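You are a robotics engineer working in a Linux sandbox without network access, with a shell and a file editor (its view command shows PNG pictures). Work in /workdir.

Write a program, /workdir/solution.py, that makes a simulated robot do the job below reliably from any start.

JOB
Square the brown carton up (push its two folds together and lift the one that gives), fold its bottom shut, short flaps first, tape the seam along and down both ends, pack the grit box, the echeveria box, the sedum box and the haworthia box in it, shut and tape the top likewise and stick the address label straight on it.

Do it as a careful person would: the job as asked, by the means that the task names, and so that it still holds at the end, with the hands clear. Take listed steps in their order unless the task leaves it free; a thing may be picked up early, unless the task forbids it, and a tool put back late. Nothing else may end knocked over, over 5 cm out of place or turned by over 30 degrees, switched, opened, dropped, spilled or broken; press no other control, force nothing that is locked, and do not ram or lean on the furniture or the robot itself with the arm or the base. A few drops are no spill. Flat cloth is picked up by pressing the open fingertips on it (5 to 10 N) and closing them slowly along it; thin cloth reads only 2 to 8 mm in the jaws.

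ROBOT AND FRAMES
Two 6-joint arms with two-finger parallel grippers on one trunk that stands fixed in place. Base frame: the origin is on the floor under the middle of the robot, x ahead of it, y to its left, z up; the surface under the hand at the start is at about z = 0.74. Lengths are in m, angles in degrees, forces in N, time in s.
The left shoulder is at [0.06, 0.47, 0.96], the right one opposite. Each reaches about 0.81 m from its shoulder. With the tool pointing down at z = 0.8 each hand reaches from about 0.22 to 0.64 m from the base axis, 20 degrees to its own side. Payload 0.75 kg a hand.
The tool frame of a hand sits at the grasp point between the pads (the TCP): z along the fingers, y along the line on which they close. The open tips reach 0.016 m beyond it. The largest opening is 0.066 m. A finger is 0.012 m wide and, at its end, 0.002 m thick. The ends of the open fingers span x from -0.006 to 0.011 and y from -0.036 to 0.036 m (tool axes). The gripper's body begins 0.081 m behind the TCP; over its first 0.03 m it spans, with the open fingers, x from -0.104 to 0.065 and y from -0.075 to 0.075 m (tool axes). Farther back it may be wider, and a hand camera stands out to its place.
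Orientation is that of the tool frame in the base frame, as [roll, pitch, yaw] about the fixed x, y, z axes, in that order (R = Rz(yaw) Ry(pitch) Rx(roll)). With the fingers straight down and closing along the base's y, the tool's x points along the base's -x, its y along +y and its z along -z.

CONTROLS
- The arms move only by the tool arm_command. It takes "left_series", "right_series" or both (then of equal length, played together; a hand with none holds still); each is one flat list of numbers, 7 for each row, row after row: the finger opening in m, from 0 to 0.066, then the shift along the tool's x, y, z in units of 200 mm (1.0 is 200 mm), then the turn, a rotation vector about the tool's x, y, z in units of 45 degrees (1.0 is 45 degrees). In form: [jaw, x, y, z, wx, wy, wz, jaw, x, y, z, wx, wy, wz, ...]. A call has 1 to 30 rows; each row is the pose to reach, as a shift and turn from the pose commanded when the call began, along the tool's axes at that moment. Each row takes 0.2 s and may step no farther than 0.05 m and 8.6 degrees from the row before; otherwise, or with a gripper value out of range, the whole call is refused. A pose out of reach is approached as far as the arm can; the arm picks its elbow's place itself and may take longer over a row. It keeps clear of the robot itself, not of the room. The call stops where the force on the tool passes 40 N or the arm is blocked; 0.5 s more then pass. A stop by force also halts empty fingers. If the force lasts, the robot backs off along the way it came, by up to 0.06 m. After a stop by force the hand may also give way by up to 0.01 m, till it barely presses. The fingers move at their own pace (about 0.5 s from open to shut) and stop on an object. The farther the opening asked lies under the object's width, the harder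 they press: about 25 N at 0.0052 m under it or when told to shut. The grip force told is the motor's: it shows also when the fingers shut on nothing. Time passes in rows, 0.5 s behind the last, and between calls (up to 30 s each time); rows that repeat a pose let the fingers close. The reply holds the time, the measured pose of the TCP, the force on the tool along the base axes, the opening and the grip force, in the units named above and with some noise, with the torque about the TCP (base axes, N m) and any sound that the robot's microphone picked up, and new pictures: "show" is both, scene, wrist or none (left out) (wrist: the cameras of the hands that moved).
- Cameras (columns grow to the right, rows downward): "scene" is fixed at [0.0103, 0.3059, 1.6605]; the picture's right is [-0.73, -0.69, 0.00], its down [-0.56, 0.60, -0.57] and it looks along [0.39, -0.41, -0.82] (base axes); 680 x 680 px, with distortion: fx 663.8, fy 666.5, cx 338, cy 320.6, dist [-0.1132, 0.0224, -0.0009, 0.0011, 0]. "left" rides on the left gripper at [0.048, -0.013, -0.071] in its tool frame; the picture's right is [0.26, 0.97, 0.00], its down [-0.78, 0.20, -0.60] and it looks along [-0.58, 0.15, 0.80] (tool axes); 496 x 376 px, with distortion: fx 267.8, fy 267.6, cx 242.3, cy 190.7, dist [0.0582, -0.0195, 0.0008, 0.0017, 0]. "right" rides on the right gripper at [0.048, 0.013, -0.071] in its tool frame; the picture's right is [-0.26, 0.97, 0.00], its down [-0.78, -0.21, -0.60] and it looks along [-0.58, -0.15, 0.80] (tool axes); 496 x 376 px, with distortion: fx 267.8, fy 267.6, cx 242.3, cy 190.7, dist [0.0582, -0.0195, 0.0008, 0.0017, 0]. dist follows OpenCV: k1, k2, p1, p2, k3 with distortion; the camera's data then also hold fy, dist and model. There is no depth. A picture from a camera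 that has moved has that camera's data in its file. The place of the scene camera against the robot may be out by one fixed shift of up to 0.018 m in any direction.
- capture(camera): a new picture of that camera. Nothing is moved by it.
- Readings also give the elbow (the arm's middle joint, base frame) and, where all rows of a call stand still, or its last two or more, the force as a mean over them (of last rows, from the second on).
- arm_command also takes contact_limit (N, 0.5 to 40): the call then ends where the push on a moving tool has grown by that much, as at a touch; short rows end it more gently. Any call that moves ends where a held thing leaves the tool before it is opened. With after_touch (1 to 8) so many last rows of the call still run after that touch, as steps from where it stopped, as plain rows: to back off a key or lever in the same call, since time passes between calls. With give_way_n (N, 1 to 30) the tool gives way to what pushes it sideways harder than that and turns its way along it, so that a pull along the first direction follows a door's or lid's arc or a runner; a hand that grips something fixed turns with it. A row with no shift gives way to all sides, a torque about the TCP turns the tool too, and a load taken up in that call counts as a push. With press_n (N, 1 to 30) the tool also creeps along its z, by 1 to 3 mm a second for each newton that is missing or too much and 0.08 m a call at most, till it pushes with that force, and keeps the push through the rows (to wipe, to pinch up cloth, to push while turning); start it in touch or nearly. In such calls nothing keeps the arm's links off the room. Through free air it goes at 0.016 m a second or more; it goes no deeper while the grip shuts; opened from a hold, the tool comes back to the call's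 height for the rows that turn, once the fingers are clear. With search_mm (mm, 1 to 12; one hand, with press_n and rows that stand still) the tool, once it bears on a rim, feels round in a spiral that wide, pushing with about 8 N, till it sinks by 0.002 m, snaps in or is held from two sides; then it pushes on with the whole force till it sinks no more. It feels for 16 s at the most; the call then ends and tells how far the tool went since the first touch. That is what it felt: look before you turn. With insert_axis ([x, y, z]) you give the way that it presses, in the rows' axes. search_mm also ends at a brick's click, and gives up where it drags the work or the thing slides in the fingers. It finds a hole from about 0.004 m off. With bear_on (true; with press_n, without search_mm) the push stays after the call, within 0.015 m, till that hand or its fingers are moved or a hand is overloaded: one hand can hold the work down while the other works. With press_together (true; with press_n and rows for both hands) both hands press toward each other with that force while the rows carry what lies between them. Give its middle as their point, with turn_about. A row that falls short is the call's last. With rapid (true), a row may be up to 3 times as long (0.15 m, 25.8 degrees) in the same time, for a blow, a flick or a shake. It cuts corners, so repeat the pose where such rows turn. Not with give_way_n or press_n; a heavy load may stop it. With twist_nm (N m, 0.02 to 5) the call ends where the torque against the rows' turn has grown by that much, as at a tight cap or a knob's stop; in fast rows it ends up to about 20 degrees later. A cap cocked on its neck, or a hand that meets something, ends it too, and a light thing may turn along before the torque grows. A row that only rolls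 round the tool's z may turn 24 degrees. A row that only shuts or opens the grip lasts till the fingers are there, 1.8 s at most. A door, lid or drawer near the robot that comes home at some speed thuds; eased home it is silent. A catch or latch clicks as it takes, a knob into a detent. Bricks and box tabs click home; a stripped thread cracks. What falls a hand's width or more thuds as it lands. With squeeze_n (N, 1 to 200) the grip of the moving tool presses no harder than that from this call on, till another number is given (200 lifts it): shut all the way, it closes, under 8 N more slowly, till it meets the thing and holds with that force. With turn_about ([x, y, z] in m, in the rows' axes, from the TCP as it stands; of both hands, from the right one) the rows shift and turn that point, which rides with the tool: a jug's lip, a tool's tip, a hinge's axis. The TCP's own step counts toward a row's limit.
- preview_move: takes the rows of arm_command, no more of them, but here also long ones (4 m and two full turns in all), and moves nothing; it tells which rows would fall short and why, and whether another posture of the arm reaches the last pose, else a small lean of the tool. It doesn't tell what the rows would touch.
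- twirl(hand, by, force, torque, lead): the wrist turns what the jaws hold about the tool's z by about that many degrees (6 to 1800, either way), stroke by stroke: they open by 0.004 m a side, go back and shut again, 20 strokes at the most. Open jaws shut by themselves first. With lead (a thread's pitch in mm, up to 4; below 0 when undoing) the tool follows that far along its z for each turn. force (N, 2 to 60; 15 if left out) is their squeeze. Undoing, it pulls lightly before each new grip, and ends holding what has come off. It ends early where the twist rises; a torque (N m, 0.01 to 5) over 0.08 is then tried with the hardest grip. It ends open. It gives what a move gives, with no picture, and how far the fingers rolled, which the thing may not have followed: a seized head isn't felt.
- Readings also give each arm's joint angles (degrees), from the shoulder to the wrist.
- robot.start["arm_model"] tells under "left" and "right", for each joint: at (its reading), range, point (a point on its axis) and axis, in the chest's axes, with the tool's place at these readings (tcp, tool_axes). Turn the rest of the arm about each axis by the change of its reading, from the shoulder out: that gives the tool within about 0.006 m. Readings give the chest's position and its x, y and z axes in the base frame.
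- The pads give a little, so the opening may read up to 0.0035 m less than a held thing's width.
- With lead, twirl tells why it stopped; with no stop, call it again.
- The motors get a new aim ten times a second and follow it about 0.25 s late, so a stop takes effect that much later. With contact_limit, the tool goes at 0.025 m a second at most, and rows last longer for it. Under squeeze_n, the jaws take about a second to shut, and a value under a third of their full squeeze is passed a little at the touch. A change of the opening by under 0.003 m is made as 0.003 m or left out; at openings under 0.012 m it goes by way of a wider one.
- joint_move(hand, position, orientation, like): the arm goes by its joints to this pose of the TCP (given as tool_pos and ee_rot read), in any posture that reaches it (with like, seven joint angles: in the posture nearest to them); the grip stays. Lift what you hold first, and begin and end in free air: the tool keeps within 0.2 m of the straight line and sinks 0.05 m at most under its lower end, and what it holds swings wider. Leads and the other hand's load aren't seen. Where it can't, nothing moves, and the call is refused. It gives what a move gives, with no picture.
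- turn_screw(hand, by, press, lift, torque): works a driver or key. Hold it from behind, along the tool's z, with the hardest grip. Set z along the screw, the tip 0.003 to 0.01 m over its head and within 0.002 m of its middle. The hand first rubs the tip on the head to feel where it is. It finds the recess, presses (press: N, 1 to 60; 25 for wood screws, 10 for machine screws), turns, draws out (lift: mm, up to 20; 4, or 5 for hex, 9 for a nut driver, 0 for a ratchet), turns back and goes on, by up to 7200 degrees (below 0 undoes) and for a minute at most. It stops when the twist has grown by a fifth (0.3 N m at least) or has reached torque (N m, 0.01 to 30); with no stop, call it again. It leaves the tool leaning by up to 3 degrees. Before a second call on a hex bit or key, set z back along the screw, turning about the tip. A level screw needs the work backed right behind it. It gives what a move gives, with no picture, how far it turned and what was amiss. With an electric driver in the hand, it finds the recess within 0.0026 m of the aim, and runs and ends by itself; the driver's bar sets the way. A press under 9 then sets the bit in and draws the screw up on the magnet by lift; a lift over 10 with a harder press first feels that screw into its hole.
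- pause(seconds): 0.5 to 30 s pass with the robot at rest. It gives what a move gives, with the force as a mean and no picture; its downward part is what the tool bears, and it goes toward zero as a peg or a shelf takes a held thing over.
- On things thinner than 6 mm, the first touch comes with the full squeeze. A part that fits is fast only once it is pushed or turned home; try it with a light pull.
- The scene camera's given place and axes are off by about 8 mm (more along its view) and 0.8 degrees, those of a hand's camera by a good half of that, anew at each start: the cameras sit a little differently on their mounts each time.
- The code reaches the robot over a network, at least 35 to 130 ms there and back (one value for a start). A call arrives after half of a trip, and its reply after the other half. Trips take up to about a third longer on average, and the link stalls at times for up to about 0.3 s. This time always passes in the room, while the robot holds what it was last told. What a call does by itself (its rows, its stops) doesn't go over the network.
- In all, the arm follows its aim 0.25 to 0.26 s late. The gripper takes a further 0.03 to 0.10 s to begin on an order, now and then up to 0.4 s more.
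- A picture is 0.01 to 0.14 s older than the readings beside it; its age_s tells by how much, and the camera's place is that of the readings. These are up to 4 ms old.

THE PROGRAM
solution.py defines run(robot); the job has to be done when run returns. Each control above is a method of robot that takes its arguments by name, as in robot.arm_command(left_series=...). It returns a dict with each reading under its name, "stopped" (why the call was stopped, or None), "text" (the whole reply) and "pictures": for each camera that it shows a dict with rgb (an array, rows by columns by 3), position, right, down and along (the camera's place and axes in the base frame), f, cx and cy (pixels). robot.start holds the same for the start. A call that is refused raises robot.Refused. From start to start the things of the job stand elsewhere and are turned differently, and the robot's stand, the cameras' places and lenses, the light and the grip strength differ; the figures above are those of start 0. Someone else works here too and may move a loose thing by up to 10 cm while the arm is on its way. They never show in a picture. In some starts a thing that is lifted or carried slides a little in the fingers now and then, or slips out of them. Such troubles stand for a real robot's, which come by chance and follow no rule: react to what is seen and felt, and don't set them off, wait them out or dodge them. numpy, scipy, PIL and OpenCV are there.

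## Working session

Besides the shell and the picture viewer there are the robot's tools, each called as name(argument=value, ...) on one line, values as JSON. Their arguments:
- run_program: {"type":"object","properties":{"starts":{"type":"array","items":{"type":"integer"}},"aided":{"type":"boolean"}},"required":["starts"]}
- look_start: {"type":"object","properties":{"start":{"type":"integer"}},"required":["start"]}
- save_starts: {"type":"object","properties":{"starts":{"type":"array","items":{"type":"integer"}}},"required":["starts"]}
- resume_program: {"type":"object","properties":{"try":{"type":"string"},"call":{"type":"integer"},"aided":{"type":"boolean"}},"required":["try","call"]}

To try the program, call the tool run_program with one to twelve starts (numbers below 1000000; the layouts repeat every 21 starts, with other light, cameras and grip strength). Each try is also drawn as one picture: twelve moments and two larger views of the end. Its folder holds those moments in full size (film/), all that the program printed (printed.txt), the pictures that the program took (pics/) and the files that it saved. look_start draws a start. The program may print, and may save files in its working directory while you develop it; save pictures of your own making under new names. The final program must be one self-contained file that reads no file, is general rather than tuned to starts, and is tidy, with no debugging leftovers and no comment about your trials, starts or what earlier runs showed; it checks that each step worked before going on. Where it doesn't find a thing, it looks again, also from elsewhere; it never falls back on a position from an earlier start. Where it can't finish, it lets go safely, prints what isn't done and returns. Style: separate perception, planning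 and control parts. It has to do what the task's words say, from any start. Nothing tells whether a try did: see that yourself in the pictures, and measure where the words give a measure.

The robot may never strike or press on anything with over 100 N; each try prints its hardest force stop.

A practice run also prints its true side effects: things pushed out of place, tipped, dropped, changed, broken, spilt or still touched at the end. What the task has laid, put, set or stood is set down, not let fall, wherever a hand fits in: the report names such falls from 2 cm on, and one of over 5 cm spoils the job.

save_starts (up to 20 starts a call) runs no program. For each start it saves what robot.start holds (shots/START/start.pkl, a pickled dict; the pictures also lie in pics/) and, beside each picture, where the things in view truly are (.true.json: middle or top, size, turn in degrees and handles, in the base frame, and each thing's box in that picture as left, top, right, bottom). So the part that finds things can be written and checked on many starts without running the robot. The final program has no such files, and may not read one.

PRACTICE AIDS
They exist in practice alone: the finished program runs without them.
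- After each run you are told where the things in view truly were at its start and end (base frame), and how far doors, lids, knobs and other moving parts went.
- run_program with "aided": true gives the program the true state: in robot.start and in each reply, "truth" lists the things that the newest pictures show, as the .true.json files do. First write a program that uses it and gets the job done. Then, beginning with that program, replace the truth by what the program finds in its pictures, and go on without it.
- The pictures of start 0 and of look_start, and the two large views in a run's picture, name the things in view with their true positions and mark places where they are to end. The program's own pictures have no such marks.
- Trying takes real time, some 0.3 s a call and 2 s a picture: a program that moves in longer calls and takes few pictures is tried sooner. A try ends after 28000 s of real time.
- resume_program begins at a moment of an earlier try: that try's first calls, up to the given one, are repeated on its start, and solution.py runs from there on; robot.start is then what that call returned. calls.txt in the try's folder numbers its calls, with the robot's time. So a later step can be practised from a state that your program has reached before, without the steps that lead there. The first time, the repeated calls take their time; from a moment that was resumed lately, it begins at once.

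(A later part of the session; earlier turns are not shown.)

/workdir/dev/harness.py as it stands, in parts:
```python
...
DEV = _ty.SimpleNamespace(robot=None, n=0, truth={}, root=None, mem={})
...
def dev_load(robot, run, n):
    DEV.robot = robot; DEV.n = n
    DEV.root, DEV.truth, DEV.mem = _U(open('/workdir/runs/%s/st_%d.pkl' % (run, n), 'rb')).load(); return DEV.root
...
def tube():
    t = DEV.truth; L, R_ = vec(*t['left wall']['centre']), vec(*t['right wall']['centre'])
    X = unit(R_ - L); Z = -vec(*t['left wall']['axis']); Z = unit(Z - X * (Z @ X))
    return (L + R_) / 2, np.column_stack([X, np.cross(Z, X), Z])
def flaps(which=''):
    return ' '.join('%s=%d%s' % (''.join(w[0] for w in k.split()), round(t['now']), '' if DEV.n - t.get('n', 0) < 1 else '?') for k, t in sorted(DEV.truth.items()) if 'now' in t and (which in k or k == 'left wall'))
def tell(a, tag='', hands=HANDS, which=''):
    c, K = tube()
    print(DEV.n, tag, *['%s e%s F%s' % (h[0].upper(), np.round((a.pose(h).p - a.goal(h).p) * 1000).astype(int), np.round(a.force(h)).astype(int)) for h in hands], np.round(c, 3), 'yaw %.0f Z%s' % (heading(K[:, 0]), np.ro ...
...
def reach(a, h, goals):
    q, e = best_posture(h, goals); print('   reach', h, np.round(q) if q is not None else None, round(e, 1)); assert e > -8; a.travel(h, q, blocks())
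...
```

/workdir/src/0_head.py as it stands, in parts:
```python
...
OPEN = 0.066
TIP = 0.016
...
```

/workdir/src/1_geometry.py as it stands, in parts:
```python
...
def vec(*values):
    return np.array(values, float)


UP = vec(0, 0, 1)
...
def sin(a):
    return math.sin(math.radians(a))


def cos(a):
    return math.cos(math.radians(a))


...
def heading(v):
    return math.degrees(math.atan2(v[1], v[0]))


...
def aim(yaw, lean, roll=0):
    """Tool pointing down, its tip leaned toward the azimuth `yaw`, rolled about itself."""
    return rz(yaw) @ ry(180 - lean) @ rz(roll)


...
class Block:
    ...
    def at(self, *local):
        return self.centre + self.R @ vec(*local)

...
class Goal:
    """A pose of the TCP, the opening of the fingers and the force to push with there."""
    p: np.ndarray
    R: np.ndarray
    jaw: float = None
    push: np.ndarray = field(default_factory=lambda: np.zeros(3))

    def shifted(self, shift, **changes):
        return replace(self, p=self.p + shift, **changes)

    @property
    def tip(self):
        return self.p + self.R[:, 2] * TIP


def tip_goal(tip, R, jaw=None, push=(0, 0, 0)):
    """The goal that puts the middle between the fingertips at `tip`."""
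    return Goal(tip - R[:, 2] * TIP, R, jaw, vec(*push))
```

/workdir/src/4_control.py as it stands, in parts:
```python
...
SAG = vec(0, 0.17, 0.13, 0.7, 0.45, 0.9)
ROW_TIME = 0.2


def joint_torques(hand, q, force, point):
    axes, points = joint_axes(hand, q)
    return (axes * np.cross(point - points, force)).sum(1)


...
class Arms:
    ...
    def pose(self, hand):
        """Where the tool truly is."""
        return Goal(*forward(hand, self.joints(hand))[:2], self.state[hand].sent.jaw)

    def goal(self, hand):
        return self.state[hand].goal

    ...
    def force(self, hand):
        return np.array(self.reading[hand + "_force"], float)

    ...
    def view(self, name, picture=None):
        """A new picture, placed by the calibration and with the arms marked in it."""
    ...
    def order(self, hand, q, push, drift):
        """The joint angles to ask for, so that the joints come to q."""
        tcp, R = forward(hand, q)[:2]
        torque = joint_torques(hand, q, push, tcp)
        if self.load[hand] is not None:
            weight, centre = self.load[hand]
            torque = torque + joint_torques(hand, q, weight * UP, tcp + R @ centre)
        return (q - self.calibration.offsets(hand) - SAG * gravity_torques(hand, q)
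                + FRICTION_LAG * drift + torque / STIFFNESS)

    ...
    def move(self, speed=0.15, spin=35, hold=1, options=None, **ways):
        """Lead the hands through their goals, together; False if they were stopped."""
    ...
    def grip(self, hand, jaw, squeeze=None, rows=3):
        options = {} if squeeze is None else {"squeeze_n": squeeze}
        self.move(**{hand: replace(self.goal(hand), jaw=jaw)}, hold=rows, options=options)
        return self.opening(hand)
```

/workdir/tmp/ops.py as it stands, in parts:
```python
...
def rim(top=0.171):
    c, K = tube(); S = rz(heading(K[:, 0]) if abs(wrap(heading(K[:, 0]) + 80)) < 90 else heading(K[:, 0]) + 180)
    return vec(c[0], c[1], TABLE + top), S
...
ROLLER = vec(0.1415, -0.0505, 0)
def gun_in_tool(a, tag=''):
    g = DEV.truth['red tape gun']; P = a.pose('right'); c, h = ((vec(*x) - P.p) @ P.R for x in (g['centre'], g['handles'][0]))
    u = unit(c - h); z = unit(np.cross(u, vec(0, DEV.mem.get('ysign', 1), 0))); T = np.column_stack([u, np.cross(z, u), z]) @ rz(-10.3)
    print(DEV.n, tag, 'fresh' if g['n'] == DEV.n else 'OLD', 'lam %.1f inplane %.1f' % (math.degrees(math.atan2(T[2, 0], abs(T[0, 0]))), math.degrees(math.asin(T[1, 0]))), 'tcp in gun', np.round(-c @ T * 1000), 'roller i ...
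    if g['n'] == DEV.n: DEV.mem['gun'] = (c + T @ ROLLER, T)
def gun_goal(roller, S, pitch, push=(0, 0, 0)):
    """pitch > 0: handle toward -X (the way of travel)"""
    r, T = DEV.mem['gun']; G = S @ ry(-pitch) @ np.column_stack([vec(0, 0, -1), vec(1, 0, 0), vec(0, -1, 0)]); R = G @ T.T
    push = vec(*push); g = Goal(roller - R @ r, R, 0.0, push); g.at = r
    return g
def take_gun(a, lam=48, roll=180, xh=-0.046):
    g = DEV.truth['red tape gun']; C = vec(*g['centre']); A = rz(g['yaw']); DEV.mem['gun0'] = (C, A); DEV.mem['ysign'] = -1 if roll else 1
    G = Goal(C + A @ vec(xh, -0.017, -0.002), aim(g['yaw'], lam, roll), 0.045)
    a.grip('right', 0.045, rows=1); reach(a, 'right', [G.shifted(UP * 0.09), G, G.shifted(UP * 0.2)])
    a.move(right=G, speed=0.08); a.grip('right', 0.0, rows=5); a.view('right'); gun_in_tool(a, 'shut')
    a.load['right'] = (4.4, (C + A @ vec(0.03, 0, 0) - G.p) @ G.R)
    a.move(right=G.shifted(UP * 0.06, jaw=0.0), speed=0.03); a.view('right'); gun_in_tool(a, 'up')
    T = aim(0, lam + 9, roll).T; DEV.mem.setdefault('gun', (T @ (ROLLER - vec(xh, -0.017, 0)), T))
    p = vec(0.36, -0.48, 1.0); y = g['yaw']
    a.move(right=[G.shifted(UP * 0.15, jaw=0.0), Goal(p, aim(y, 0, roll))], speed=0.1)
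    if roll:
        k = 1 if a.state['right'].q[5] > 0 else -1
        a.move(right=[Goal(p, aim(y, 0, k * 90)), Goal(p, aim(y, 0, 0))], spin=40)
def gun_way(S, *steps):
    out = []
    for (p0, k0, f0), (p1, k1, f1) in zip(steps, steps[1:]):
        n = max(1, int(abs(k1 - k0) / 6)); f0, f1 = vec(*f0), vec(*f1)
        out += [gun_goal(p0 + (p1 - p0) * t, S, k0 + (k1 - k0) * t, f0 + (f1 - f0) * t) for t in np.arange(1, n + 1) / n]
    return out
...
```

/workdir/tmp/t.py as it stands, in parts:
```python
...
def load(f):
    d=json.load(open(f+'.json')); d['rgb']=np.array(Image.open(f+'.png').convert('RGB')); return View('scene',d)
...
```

resume_program(try="031_start13", call=100, aided=true)

```text
start 13: the program ran to its end; ended at 302 s after 26 calls; force stops 0; side effects: post gun is still touched; picture: runs/032_start13/film.png
truly, at the start (base frame, m): brown carton middle [0.43, -0.155, 0.742], turned -90.0 degrees; grit box middle [0.615, -0.047, 0.756], turned 151.0 degrees; brown carton inside top [0.388, -0.155, 0.818], turned -90.0 degrees; echeveria box middle [0.28, 0.183, 0.76], turned 100.0 degrees; sedum box middle [0.469, 0.041, 0.76], turned 115.0 degrees; haworthia box middle [0.427, 0.211, 0.76], turned -160.0 degrees; address label middle [0.578, 0.07, 0.815], turned -90.0 degrees; brown carton left bottom flap middle [0.348, -0.12, 0.748], turned to 0.0 degrees (shut 90.0, open 0.0); brown carton front bottom flap middle [0.344, -0.155, 0.742], turned to 0.0 degrees (shut 90.0, open 0.0); brown carton left wall middle [0.43, -0.12, 0.748], turned to 2.0 degrees (shut 90.0, open 0.0); brown carton left top flap middle [0.512, -0.12, 0.748], turned to 0.0 degrees (shut 90.0, open 0.0); brown carton back bottom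 flap middle [0.344, -0.305, 0.751], turned to 0.0 degrees (shut 90.0, open 0.0); brown carton front top flap middle [0.516, -0.155, 0.742], turned to 0.0 degrees (shut 90.0, open 0.0); brown carton back wall middle [0.43, -0.305, 0.751], turned to 178.0 degrees (shut 90.0, open 0.0); brown carton right bottom flap middle [0.347, -0.34, 0.744], turned to -0.0 degrees (shut 90.0, open 0.0); brown carton right wall middle [0.43, -0.34, 0.744], turned to 2.0 degrees (shut 90.0, open 0.0)
truly, at the end (base frame, m): brown carton middle [0.324, -0.139, 0.864], turned -82.0 degrees; grit box middle [0.615, -0.047, 0.756], turned 151.0 degrees; brown carton inside top [0.4, -0.127, 0.906], turned -82.0 degrees; echeveria box middle [0.28, 0.183, 0.76], turned 100.0 degrees; sedum box middle [0.493, 0.074, 0.76], turned 112.0 degrees; haworthia box middle [0.427, 0.211, 0.76], turned -160.0 degrees; address label middle [0.578, 0.07, 0.815], turned -90.0 degrees; red tape gun middle [0.48, -0.447, 1.023], turned -134.0 degrees; brown carton left bottom flap middle [0.389, -0.056, 0.91], turned to 88.0 degrees (shut 90.0, open 0.0); brown carton left wall middle [0.384, -0.018, 0.864], turned to 88.8 degrees (shut 90.0, open 0.0); brown carton front bottom flap middle [0.354, -0.134, 0.935], turned to 53.1 degrees (shut 90.0, open 0.0); brown carton back bottom flap middle [0.446, -0.123, 0.935], turned to 53.1 degrees (shut 90.0, open 0.0); brown carton right wall middle [0.417, -0.239, 0.864], turned to 88.8 degrees (shut 90.0, open 0.0); brown carton right bottom flap middle [0.412, -0.202, 0.91], turned to 88.0 degrees (shut 90.0, open 0.0); brown carton left top flap middle [0.385, -0.023, 0.782], turned to 7.6 degrees (shut 90.0, open 0.0); brown carton back wall middle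 [0.477, -0.119, 0.864], turned to 91.2 degrees (shut 90.0, open 0.0)
truly, parts that move: brown carton left bottom flap turns from 90 (shut) to 0 (open) degrees: 0 at the start, 0 to 90 on the way, 88 at the end; brown carton front bottom flap turns from 90 (shut) to 0 (open) degrees: 0 at the start, 0 to 90.3 on the way, 53.1 at the end; brown carton left wall turns from 90 (shut) to 0 (open) degrees: 2 at the start, 2 to 91.2 on the way, 88.8 at the end; brown carton left top flap turns from 90 (shut) to 0 (open) degrees: 0 at the start, 0 to 7.7 on the way, 7.6 at the end; brown carton back bottom flap turns from 90 (shut) to 0 (open) degrees: 0 at the start, -0.3 to 90.3 on the way, 53.1 at the end; brown carton front top flap turns from 90 (shut) to 0 (open) degrees: 0 at the start, 0 to 2.7 on the way, 1.1 at the end; brown carton back wall turns from 90 (shut) to 0 (open) degrees: 178 at the start, 88.8 to 178 on the way, 91.2 at the end; brown carton right bottom flap turns from 90 (shut) to 0 (open) degrees: -0 at the start, -0 to 90 on the way, 88 at the end
   reach right [-32.   9. 140. 105.  31.  42.] 23.8
109 shut fresh lam 48.2 inplane 0.5 tcp in gun [-45. -22.  -2.] roller in tool [126.  30. 138.] e [ 1. -1. -0.] turn [-0.3  0.3  0.1] w 0.0220
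111 up fresh lam 52.0 inplane 0.1 tcp in gun [-46. -21.  -3.] roller in tool [118.  29. 146.] e [ 4. -3.  3.] turn [-0.2  0.9  0.8] w 0.0216
114 high fresh lam 51.5 inplane -1.0 tcp in gun [-40. -13.   1.] roller in tool [112.  34. 143.] e [ 2. -2.  1.] turn [ 0.6 -0.1  0.2] w 0.0216
117 pitch 0 fresh lam 51.1 inplane -0.4 tcp in gun [-44. -13.   2.] roller in tool [115.  36. 146.] e [2. 1. 9.] turn [ 0.1 -1.2 -0.3] w 0.0216
[ -2. -11. 111.  20.  46. -31.]
119 pitch -50 fresh lam 51.4 inplane -0.4 tcp in gun [-45. -16.   3.] roller in tool [114.  33. 148.] e [4. 2. 8.] turn [-1.1 -1.7  0.5] w 0.0216
[-33.  25.  92.  61.  82. -54.]
121 pitch 0 fresh lam 51.4 inplane -0.5 tcp in gun [-45. -13.   2.] roller in tool [114.  36. 147.] e [3. 0. 6.] turn [ 0.2 -0.7 -0. ] w 0.0216
[ -1. -12. 110.  19.  47. -30.]
123 pitch 45 fresh lam 52.1 inplane -0.3 tcp in gun [-41. -13.   1.] roller in tool [111.  36. 145.] e [ 6. -0. 11.] turn [ 1.6 -1.6 -1.9] w 0.0216
[ 48.  -5. 118. -63.  61.  41.]
125 pitch 0 fresh lam 51.4 inplane -0.2 tcp in gun [-44. -13.   3.] roller in tool [114.  36. 147.] e [2. 0. 4.] turn [-0.1 -0.7 -0.3] w 0.0216
[ -2. -11. 110.  18.  47. -30.]
```

```bash
cd /workdir
cat >> tmp/ops.py <<'EOF'
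def hold_flaps(a, o, S, x, F=10, lean=45, roll=0):
    g = tip_goal(o + S @ vec(x, 0, 0.006), aim(heading(S[:, 0]), lean, roll), OPEN)
    a.grip('left', OPEN, rows=1); reach(a, 'left', [g.shifted(UP * 0.09), g])
    a.move(left=[g.shifted(UP * 0.045), g.shifted(UP * 0.01, push=-4 * UP), g.shifted(0, push=-F * UP)], speed=0.05)
def roller(a, o, S):
    P = a.pose('right'); return np.round((P.p + P.R @ DEV.mem['gun'][0] - o) @ S * 1000)
EOF
cat > tmp/e.py <<'EOF'
def trial(robot):
    a = dev_load(robot, '032_start13', 125)
    DEV.mem['gun'] = (vec(0.114, 0.036, 0.147), DEV.mem['gun'][1]); a.load['right'] = (3.6, a.load['right'][1])
    o, S = rim(); X = S[:, 0]; at = lambda x, z: o + S @ vec(x, 0, z)
    def log(t): a.view('scene'); tell(a, t, which='bottom'); print('      roller', roller(a, o, S), [k for k in DEV.truth if 'tape' in k and 'gun' not in k])
    hold_flaps(a, o, S, -0.06); log('held')
    p = vec(0.46, -0.40, 0.88); F = 6; k = -45
    a.move(right=gun_goal(p, S, 0)); a.move(right=gun_way(S, (p, 0, O), (at(0.16, -0.045), k, O)))
    a.move(right=gun_way(S, (at(0.16, -0.045), k, O), (at(0.1255, -0.045), k, O), (at(0.1255, -0.045), k, -F * X)), speed=0.04, hold=3); log('on end')
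    arc = [(at(0.1135 + 0.012 * cos(t), 0.002 + 0.012 * sin(t)), k, -F * (X * cos(t) + UP * sin(t))) for t in (0, 30, 60, 90)]
    a.move(right=gun_way(S, (at(0.1255, -0.045), k, -F * X), *arc), speed=0.03); log('on edge')
    a.move(right=gun_way(S, arc[-1], (at(0.06, 0.014), -10, -8 * UP), (at(0.0, 0.014), 0, -8 * UP)), speed=0.04); log('middle'); a.view('left'); a.view('right'); gun_in_tool(a)
EOF
./go 20 | cut -c1-150
```

```text
   reach left [ 51.  29.  67.  29.  47. -43.] 28.5
      roller [278.  22. -30.] []
      roller [103.   3. -19.] []
      roller [113.  -1.  18.] []
      roller [-3. -7.  9.] []
142  OLD lam 54.7 inplane -0.3 tcp in gun [ -84. -293.   34.] roller in tool [ 102. -243.  203.] e [-4.  2. -5.] turn [-0.2  1.2  0. ] w 0.0000
dry run ok, calls up to 142
```

resume_program(try="032_start13", call=125, aided=true)

```text
start 13: the program ran to its end; ended at 328 s after 17 calls; force stops 0; side effects: plant carton back bottom is still touched; plant carton front bottom is still touched; post gun is still touched; picture: runs/033_start13/film.png
truly, at the start (base frame, m): brown carton middle [0.43, -0.155, 0.742], turned -90.0 degrees; grit box middle [0.615, -0.047, 0.756], turned 151.0 degrees; brown carton inside top [0.388, -0.155, 0.818], turned -90.0 degrees; echeveria box middle [0.28, 0.183, 0.76], turned 100.0 degrees; sedum box middle [0.469, 0.041, 0.76], turned 115.0 degrees; haworthia box middle [0.427, 0.211, 0.76], turned -160.0 degrees; address label middle [0.578, 0.07, 0.815], turned -90.0 degrees; brown carton left bottom flap middle [0.348, -0.12, 0.748], turned to 0.0 degrees (shut 90.0, open 0.0); brown carton front bottom flap middle [0.344, -0.155, 0.742], turned to 0.0 degrees (shut 90.0, open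 0.0); brown carton left wall middle [0.43, -0.12, 0.748], turned to 2.0 degrees (shut 90.0, open 0.0); brown carton left top flap middle [0.512, -0.12, 0.748], turned to 0.0 degrees (shut 90.0, open 0.0); brown carton back bottom flap middle [0.344, -0.305, 0.751], turned to 0.0 degrees (shut 90.0, open 0.0); brown carton front top flap middle [0.516, -0.155, 0.742], turned to 0.0 degrees (shut 90.0, open 0.0); brown carton back wall middle [0.43, -0.305, 0.751], turned to 178.0 degrees (shut 90.0, open 0.0); brown carton right bottom flap middle [0.347, -0.34, 0.744], turned to -0.0 degrees (shut 90.0, open 0.0); brown carton right wall middle [0.43, -0.34, 0.744], turned to 2.0 degrees (shut 90.0, open 0.0)
truly, at the end (base frame, m): brown carton middle [0.324, -0.138, 0.865], turned -82.0 degrees; grit box middle [0.615, -0.047, 0.756], turned 151.0 degrees; brown carton inside top [0.4, -0.127, 0.907], turned -82.0 degrees; echeveria box middle [0.28, 0.183, 0.76], turned 100.0 degrees; sedum box middle [0.493, 0.074, 0.76], turned 112.0 degrees; address label middle [0.578, 0.07, 0.815], turned -90.0 degrees; brown carton left bottom flap middle [0.39, -0.055, 0.908], turned to 90.1 degrees (shut 90.0, open 0.0); red tape gun middle [0.423, -0.237, 1.052], turned -104.0 degrees; brown carton left wall middle [0.385, -0.017, 0.864], turned to 89.3 degrees (shut 90.0, open 0.0); brown carton front bottom flap middle [0.362, -0.132, 0.913], turned to 90.3 degrees (shut 90.0, open 0.0); brown carton back bottom flap middle [0.439, -0.123, 0.913], turned to 90.3 degrees (shut 90.0, open 0.0); brown carton back wall middle [0.477, -0.118, 0.865], turned to 90.7 degrees (shut 90.0, open 0.0); brown carton right bottom flap middle [0.411, -0.2, 0.909], turned to 90.1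 degrees (shut 90.0, open 0.0); brown carton front top flap middle [0.325, -0.138, 0.778], turned to 0.4 degrees (shut 90.0, open 0.0); brown carton back top flap middle [0.477, -0.119, 0.778], turned to 0.1 degrees (shut 90.0, open 0.0); brown carton right wall middle [0.416, -0.239, 0.865], turned to 89.3 degrees (shut 90.0, open 0.0)
truly, parts that move: brown carton left bottom flap turns from 90 (shut) to 0 (open) degrees: 0 at the start, 0 to 90.1 on the way, 90.1 at the end; brown carton front bottom flap turns from 90 (shut) to 0 (open) degrees: 0 at the start, 0 to 90.3 on the way, 90.3 at the end; brown carton left wall turns from 90 (shut) to 0 (open) degrees: 2 at the start, 2 to 89.3 on the way, 89.3 at the end; brown carton left top flap turns from 90 (shut) to 0 (open) degrees: 0 at the start, 0 to 7.6 on the way, 7.6 at the end; brown carton back bottom flap turns from 90 (shut) to 0 (open) degrees: 0 at the start, 0 to 90.3 on the way, 90.3 at the end; brown carton front top flap turns from 90 (shut) to 0 (open) degrees: 0 at the start, 0 to 1.1 on the way, 0.4 at the end; brown carton back wall turns from 90 (shut) to 0 (open) degrees: 178 at the start, 90.7 to 178 on the way, 90.7 at the end; brown carton right bottom flap turns from 90 (shut) to 0 (open) degrees: -0 at the start, -0 to 90.1 on the way, 90.1 at the end
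   reach left [ 51.  29.  67.  29.  47. -43.] 28.5
131 held L e[0 1 6] F[ 2  1 25] R e[ 3 -1  6] F[-3  0 -6] [ 0.401 -0.128  0.864] yaw -82 Z[-0.  0. -1.] bbf=90 fbf=90 lbf=90 lw=89? rbf=90
      roller [279.  24. -28.] []
   call 134 {'heard': 'rip'}
135 on end L e[0 2 5] F[ 1  1 24] R e[2 0 5] F[ 5 -9 -6] [ 0.401 -0.128  0.864] yaw -82 Z[-0.  0. -1.] bbf=90 fbf=90 lbf=90 lw=89? rbf=90
      roller [124.   5. -37.] []
   call 136 {'heard': 'rip'}
137 on edge L e[-1  1  6] F[ 1  0 24] R e[ -1  -5 -10] F[ 5 -4 -5] [ 0.401 -0.128  0.864] yaw -82 Z[-0.  0. -1.] bbf=90 fbf=90 lbf=90 lw=89? rbf=90
      roller [119.  -3.   1.] []
   call 138 {'heard': 'rip'}
140 middle L e[0 3 6] F[-1  4 26] R e[ 19 -38 -24] F[  0 -18  -7] [ 0.4   -0.128  0.864] yaw -82 Z[ 0. -0. -1.] bbf=90 fbf=90 lbf=90 lw=89? rbf=90
      roller [ 61.   5. -13.] []
142  fresh lam 48.0 inplane -19.4 tcp in gun [-46. -15.   1.] roller in tool [125. -29. 141.] e [ 19. -38. -24.] turn [ 6.6  2.9 -1.9] w 0.0356
```

```bash
cd /workdir && ls runs/033*/pics | grep png | tr '\n' ' '; python3 dev/crop.py 033 3 1.4 150 110 490 450 1 2 3 4 5
```

```text
165_scene.png 171_scene.png 175_scene.png 177_scene.png 180_scene.png 181_left.png 182_right.png 
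```

View /workdir/tmp/m.png

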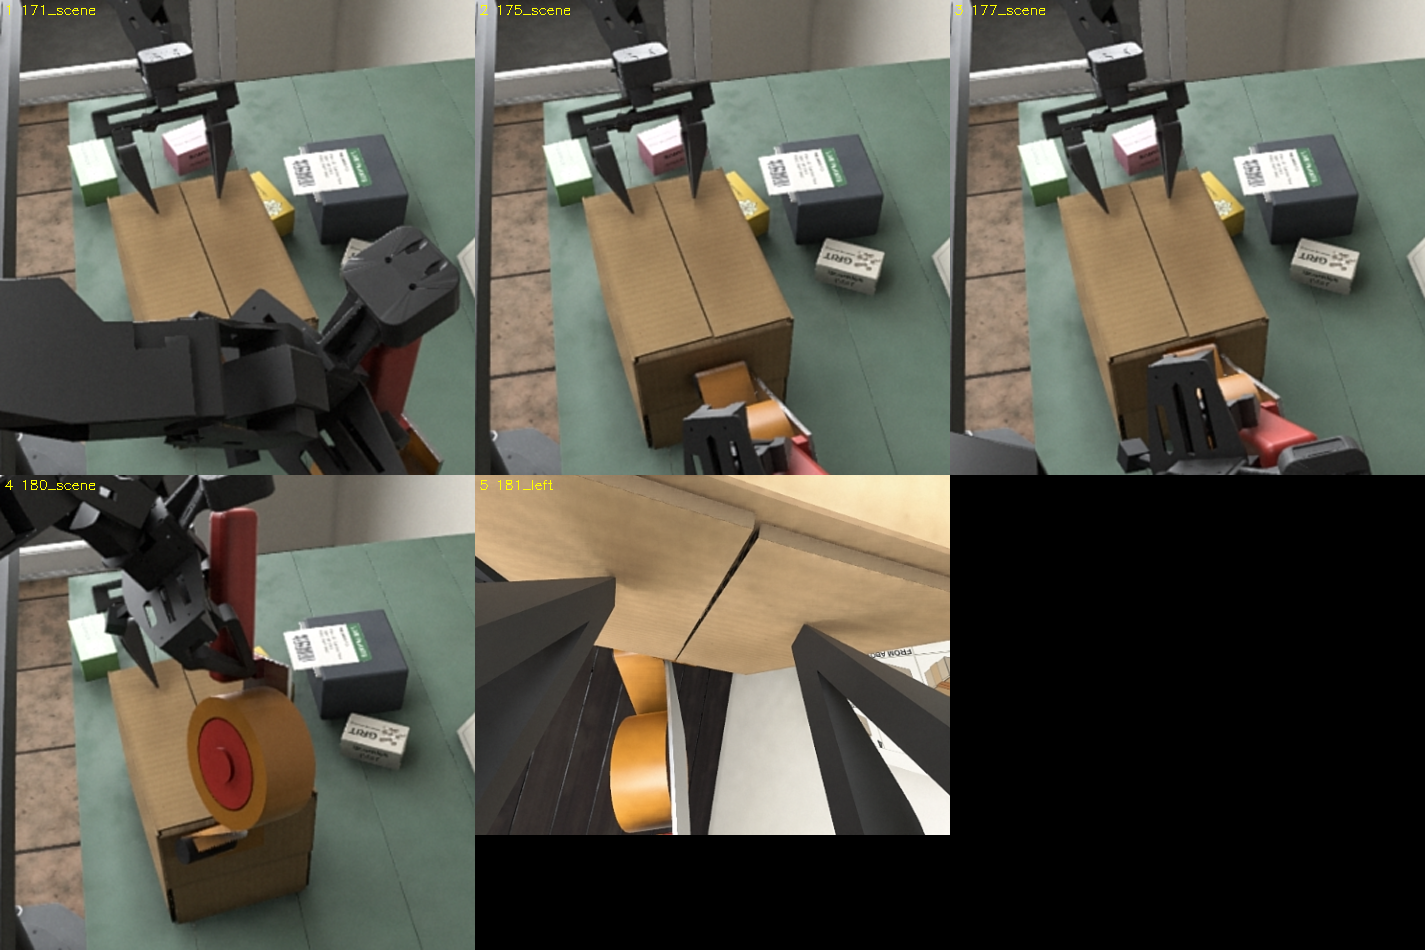

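View /workdir/runs/033_start13/film.png

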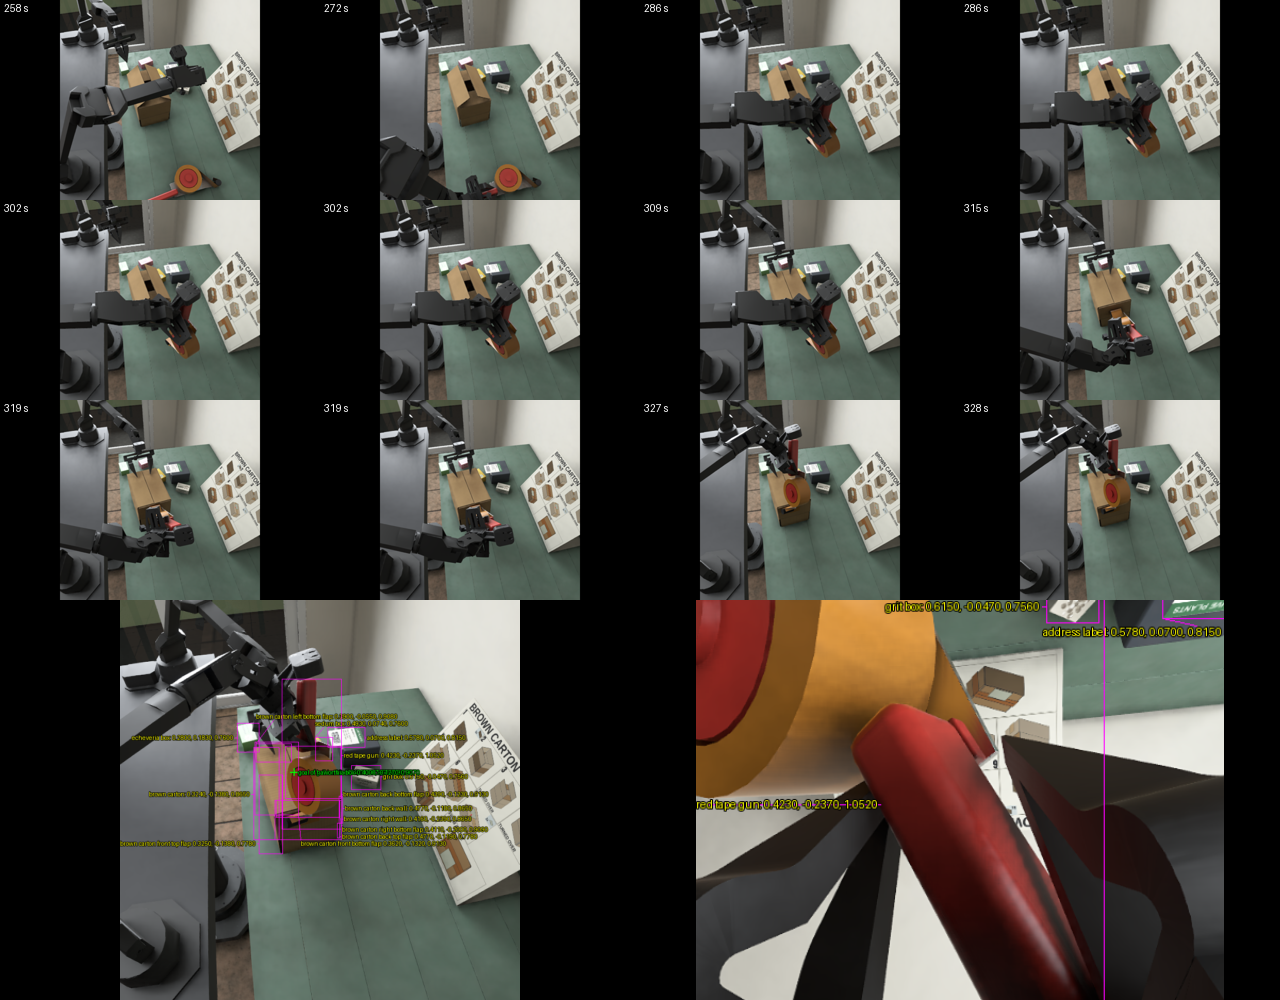

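```bash
cd /workdir
cat > tmp/e.py <<'EOF'
def trial(robot):
    a = dev_load(robot, '033_start13', 135)
    o, S = rim(); X = S[:, 0]; at = lambda x, z: o + S @ vec(x, 0, z); G0 = DEV.mem['gun']
    def log(t):
        a.view('scene'); DEV.mem['gun'] = G0; r = roller(a, o, S); gun_in_tool(a, t); print('      roller', r, roller(a, o, S), 'F', np.round(a.force('right') @ S), flaps('bottom'), np.round(tube()[0], 3)); DEV.mem['gun'] = G0
    cur = [(at(0.1255, -0.045), -45, -6 * X)]
    def go(t, *steps, speed=0.03):
        a.move(right=gun_way(S, cur[0], *steps), speed=speed, spin=20); cur[0] = steps[-1]; log(t)
    log('start')
    go('up', (at(0.1255, -0.035), -25, -4 * X + 4 * UP), (at(0.1255, 0.0), -20, -3 * X + 4 * UP))
    go('above', (at(0.1255, 0.04), -10, 4 * UP))
    go('over', (at(0.11, 0.04), 20, 3 * UP - 2 * X))
    go('down', (at(0.10, 0.02), 25, - 3 * X), (at(0.10, 0.014), 25, -4 * X - 6 * UP))
    go('along', (at(0.05, 0.014), 25, -4 * X - 6 * UP))
    go('along', (at(0.03, 0.014), 10, -4 * X - 6 * UP)); a.view('left')
EOF
./go 2 | cut -c1-150
```

```text
      roller [ 11. -13.  17.] [ 11. -13.  17.] F [10.  4. -6.] bbf=90? fbf=90? lbf=90? lw=89? rbf=90? [ 0.401 -0.128  0.864]
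dry run ok, calls up to 149
```

resume_program(try="033_start13", call=135, aided=true)

```text
start 13: the program ran to its end; ended at 336 s after 14 calls; force stops 0; side effects: plant carton back bottom is still touched; plant carton front bottom is still touched; post gun is still touched; picture: runs/034_start13/film.png
truly, at the start (base frame, m): brown carton middle [0.43, -0.155, 0.742], turned -90.0 degrees; grit box middle [0.615, -0.047, 0.756], turned 151.0 degrees; brown carton inside top [0.388, -0.155, 0.818], turned -90.0 degrees; echeveria box middle [0.28, 0.183, 0.76], turned 100.0 degrees; sedum box middle [0.469, 0.041, 0.76], turned 115.0 degrees; haworthia box middle [0.427, 0.211, 0.76], turned -160.0 degrees; address label middle [0.578, 0.07, 0.815], turned -90.0 degrees; brown carton left bottom flap middle [0.348, -0.12, 0.748], turned to 0.0 degrees (shut 90.0, open 0.0); brown carton front bottom flap middle [0.344, -0.155, 0.742], turned to 0.0 degrees (shut 90.0, open 0.0); brown carton left wall middle [0.43, -0.12, 0.748], turned to 2.0 degrees (shut 90.0, open 0.0); brown carton left top flap middle [0.512, -0.12, 0.748], turned to 0.0 degrees (shut 90.0, open 0.0); brown carton back bottom flap middle [0.344, -0.305, 0.751], turned to 0.0 degrees (shut 90.0, open 0.0); brown carton front top flap middle [0.516, -0.155, 0.742], turned to 0.0 degrees (shut 90.0, open 0.0); brown carton back wall middle [0.43, -0.305, 0.751], turned to 178.0 degrees (shut 90.0, open 0.0); brown carton right bottom flap middle [0.347, -0.34, 0.744], turned to -0.0 degrees (shut 90.0, open 0.0); brown carton right wall middle [0.43, -0.34, 0.744], turned to 2.0 degrees (shut 90.0, open 0.0)
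truly, at the end (base frame, m): brown carton middle [0.324, -0.139, 0.864], turned -82.0 degrees; grit box middle [0.615, -0.047, 0.756], turned 151.0 degrees; brown carton inside top [0.4, -0.127, 0.906], turned -82.0 degrees; echeveria box middle [0.28, 0.183, 0.76], turned 100.0 degrees; sedum box middle [0.493, 0.074, 0.76], turned 112.0 degrees; haworthia box middle [0.427, 0.211, 0.76], turned -160.0 degrees; address label middle [0.578, 0.07, 0.815], turned -90.0 degrees; brown carton left bottom flap middle [0.389, -0.056, 0.908], turned to 90.2 degrees (shut 90.0, open 0.0); red tape gun middle [0.398, -0.173, 1.073], turned -81.0 degrees; brown carton left wall middle [0.384, -0.018, 0.864], turned to 89.0 degrees (shut 90.0, open 0.0); brown carton front bottom flap middle [0.362, -0.133, 0.912], turned to 90.4 degrees (shut 90.0, open 0.0); brown carton back bottom flap middle [0.439, -0.124, 0.912], turned to 90.3 degrees (shut 90.0, open 0.0); brown carton back wall middle [0.477, -0.119, 0.864], turned to 91.0 degrees (shut 90.0, open 0.0); brown carton right bottom flap middle [0.412, -0.201, 0.908], turned to 90.3 degrees (shut 90.0, open 0.0); brown carton front top flap middle [0.325, -0.139, 0.778], turned to 1.0 degrees (shut 90.0, open 0.0); brown carton back top flap middle [0.477, -0.119, 0.778], turned to -0.4 degrees (shut 90.0, open 0.0)
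truly, parts that move: brown carton left bottom flap turns from 90 (shut) to 0 (open) degrees: 0 at the start, 0 to 90.2 on the way, 90.2 at the end; brown carton front bottom flap turns from 90 (shut) to 0 (open) degrees: 0 at the start, 0 to 90.4 on the way, 90.4 at the end; brown carton left wall turns from 90 (shut) to 0 (open) degrees: 2 at the start, 2 to 89 on the way, 89 at the end; brown carton left top flap turns from 90 (shut) to 0 (open) degrees: 0 at the start, 0 to 7.6 on the way, 7.6 at the end; brown carton back bottom flap turns from 90 (shut) to 0 (open) degrees: 0 at the start, 0 to 90.3 on the way, 90.3 at the end; brown carton front top flap turns from 90 (shut) to 0 (open) degrees: 0 at the start, 0 to 1 on the way, 1 at the end; brown carton back wall turns from 90 (shut) to 0 (open) degrees: 178 at the start, 91 to 178 on the way, 91 at the end; brown carton right bottom flap turns from 90 (shut) to 0 (open) degrees: -0 at the start, -0 to 90.3 on the way, 90.3 at the end
136 start fresh lam 51.1 inplane -2.5 tcp in gun [-46. -15.   1.] roller in tool [118.  28. 148.] e [2. 0. 5.] turn [-0.8 -0.7  0.8] w 0.0220
      roller [123.   5. -37.] [127.   2. -45.] F [10.  4. -6.] bbf=90 fbf=90 lbf=90 lw=89 rbf=90 [ 0.401 -0.128  0.864]
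   call 137 {'heard': 'rip, rip'}
138 up fresh lam 51.7 inplane -3.2 tcp in gun [-47. -13.   0.] roller in tool [118.  27. 149.] e [ 2. 10. 15.] turn [-2.6 -1.6  1.2] w 0.0220
      roller [108.   8.  20.] [115.   7.  13.] F [ 2.  0. -7.] bbf=90 fbf=90 lbf=90 lw=89 rbf=90 [ 0.401 -0.128  0.864]
140 above fresh lam 52.0 inplane -2.1 tcp in gun [-46. -12.   0.] roller in tool [116.  32. 149.] e [ 4. -0. 13.] turn [-0.6 -2.2  0.1] w 0.0220
      roller [125.  10.  54.] [128.  10.  50.] F [ 0. -4. -7.] bbf=90 fbf=90 lbf=90 lw=89 rbf=90 [ 0.401 -0.128  0.864]
142 over fresh lam 52.5 inplane -0.6 tcp in gun [-44. -12.   0.] roller in tool [113.  36. 147.] e [ 1.  2. 12.] turn [ 0.5 -2.6 -0.4] w 0.0220
      roller [110.  10.  53.] [109.  11.  53.] F [ 4. -4. -7.] bbf=90 fbf=90 lbf=90 lw=89 rbf=90 [ 0.401 -0.128  0.864]
   call 143 {'heard': 'rip'}
144 down fresh lam 52.3 inplane -1.2 tcp in gun [-43. -12.  -0.] roller in tool [114.  35. 146.] e [-7. 10. -1.] turn [-1.5 -0.5 -1.6] w 0.0220
      roller [88. -5. 13.] [89. -5. 15.] F [-3.  3. 10.] bbf=90 fbf=90 lbf=90 lw=89 rbf=90 [ 0.4   -0.128  0.864]
   call 145 {'heard': 'rip'}
146 along fresh lam 52.2 inplane -1.2 tcp in gun [-43. -12.  -0.] roller in tool [114.  34. 146.] e [-7.  6. -1.] turn [-1.2  0.  -1.7] w 0.0220
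      roller [43. -7. 13.] [44. -8. 15.] F [ 6. -2.  5.] bbf=90 fbf=90 lbf=90 lw=89 rbf=90 [ 0.4   -0.128  0.864]
   call 147 {'heard': 'rip'}
148 along fresh lam 52.0 inplane -1.1 tcp in gun [-45. -13.  -1.] roller in tool [116.  34. 148.] e [-8.  9.  1.] turn [-2.4  0.2 -0.9] w 0.0220
      roller [15. -9. 15.] [ 17. -10.  14.] F [-3.  2.  8.] bbf=90 fbf=90 lbf=90 lw=89 rbf=90 [ 0.4   -0.128  0.864]
```

```bash
cd /workdir && python3 dev/crop.py 034 4 1.6 200 170 430 440 2 3 4 5 6 7 8
```

```text
(no output)
```

View /workdir/tmp/m.png

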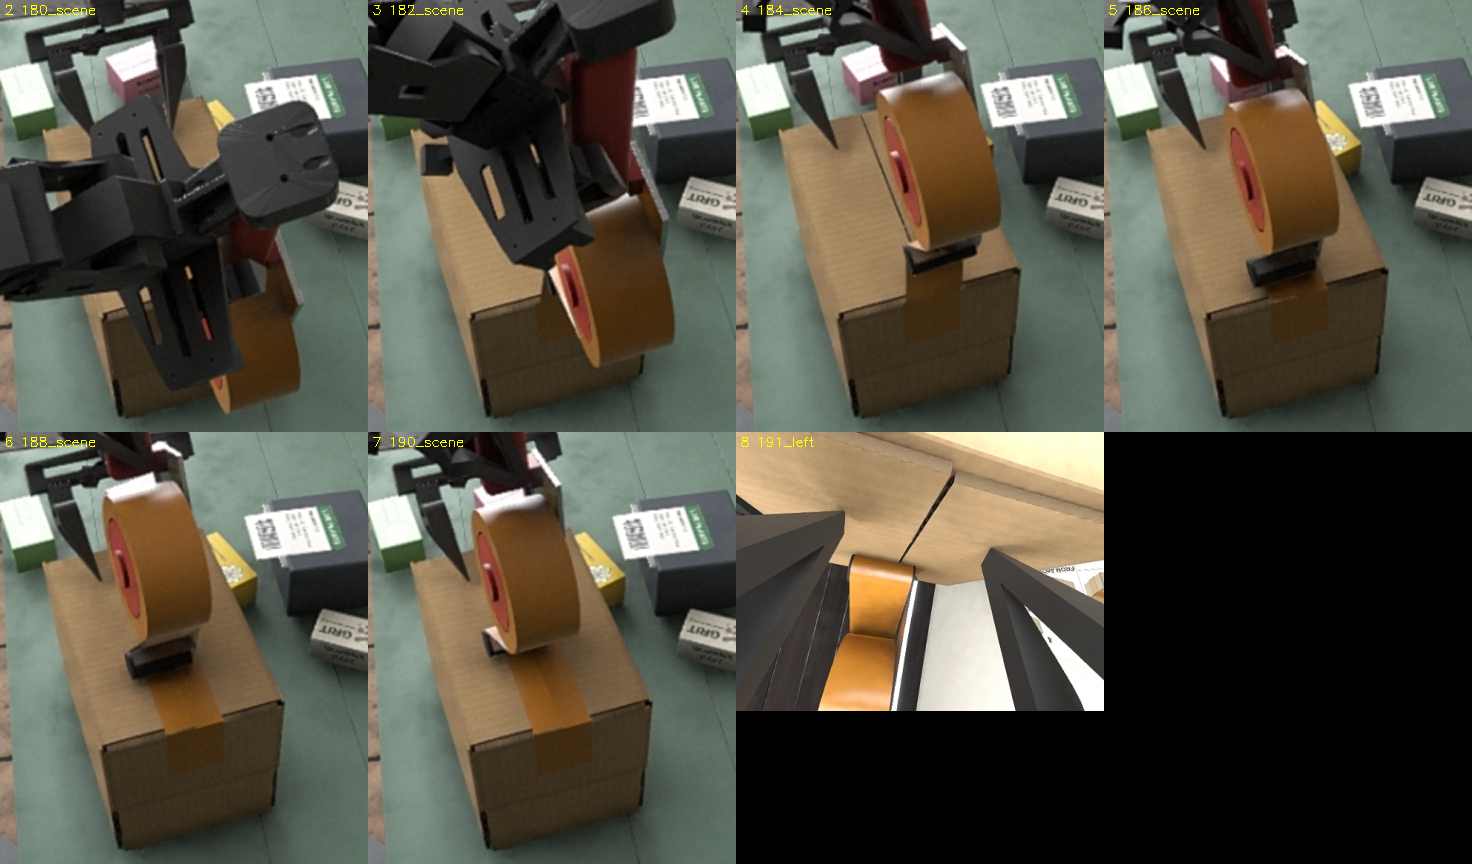

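```bash
cd /workdir
python3 - <<'EOF'
s=open('src/1_geometry.py').read()
s=s.replace('''    """A pose of the TCP, the opening of the fingers and the force to push with there."""''','''    """A pose of the TCP, the opening of the fingers and the force to push with there."""''')
open('src/1_geometry.py','w').write(s)
s=open('src/4_control.py').read()
s=s.replace('''        torque = joint_torques(hand, q, push, tcp)
        if self.load[hand] is not None:
            weight, centre = self.load[hand]
            torque = torque + joint_torques(hand, q, weight * UP, tcp + R @ centre)
''','''        weight, centre, point = self.load[hand] or NO_LOAD
        torque = (joint_torques(hand, q, push, tcp + R @ point)
                  + joint_torques(hand, q, weight * UP, tcp + R @ centre))
''').replace('ROW_TIME = 0.2\n','ROW_TIME = 0.2\nNO_LOAD = (0.0, np.zeros(3), vec(0, 0, TIP))\n')
open('src/4_control.py','w').write(s)
s=open('tmp/ops.py').read()
s=s.replace("a.load['right'] = (4.4, (C + A @ vec(0.03, 0, 0) - G.p) @ G.R)","a.load['right'] = (3.3, (C + A @ vec(0.03, 0, 0) - G.p) @ G.R, (C + A @ ROLLER - G.p) @ G.R)")
open('tmp/ops.py','w').write(s)
EOF
cat > tmp/e.py <<'EOF'
def trial(robot):
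    a = dev_load(robot, '034_start13', 148)
    o, S = rim(); X = S[:, 0]; at = lambda x, z: o + S @ vec(x, 0, z); G0 = DEV.mem['gun']; a.load['right'] = (3.0, a.load['right'][1], G0[0])
    def log(t):
        a.view('scene'); DEV.mem['gun'] = G0; r = roller(a, o, S); gun_in_tool(a, t); P = a.pose('right'); u = (P.R @ DEV.mem['gun'][1])[:, 0] @ S
        print('      roller', r, roller(a, o, S), 'pitch %.0f' % math.degrees(math.atan2(u[0], -u[2])), flaps('bottom'), np.round(tube()[0], 3)); DEV.mem['gun'] = G0
    cur = [(at(0.03, 0.014), 10, -6 * UP)]
    def go(t, *steps, speed=0.03):
        a.move(right=gun_way(S, cur[0], *steps), speed=speed, spin=15); cur[0] = steps[-1]; log(t)
    go('start', cur[0])
    for k in (-15, -25, -32, -39, -46, -53, -60):
        go('k %d' % k, (at(0.02, 0.014), k, -6 * UP))
    go('lift', (at(0.02, 0.06), -50, O))
    a.move(left=a.goal('left').shifted(UP * 0.06, push=np.zeros(3)), speed=0.04); log('left off'); a.view('left')
EOF
./go 2 | cut -c1-150
```

```text
      roller [14. 10. 91.] [14. 10. 91.] pitch -52 bbf=90? fbf=90? lbf=90? lw=89? rbf=90? [ 0.4   -0.128  0.864]
dry run ok, calls up to 169
```

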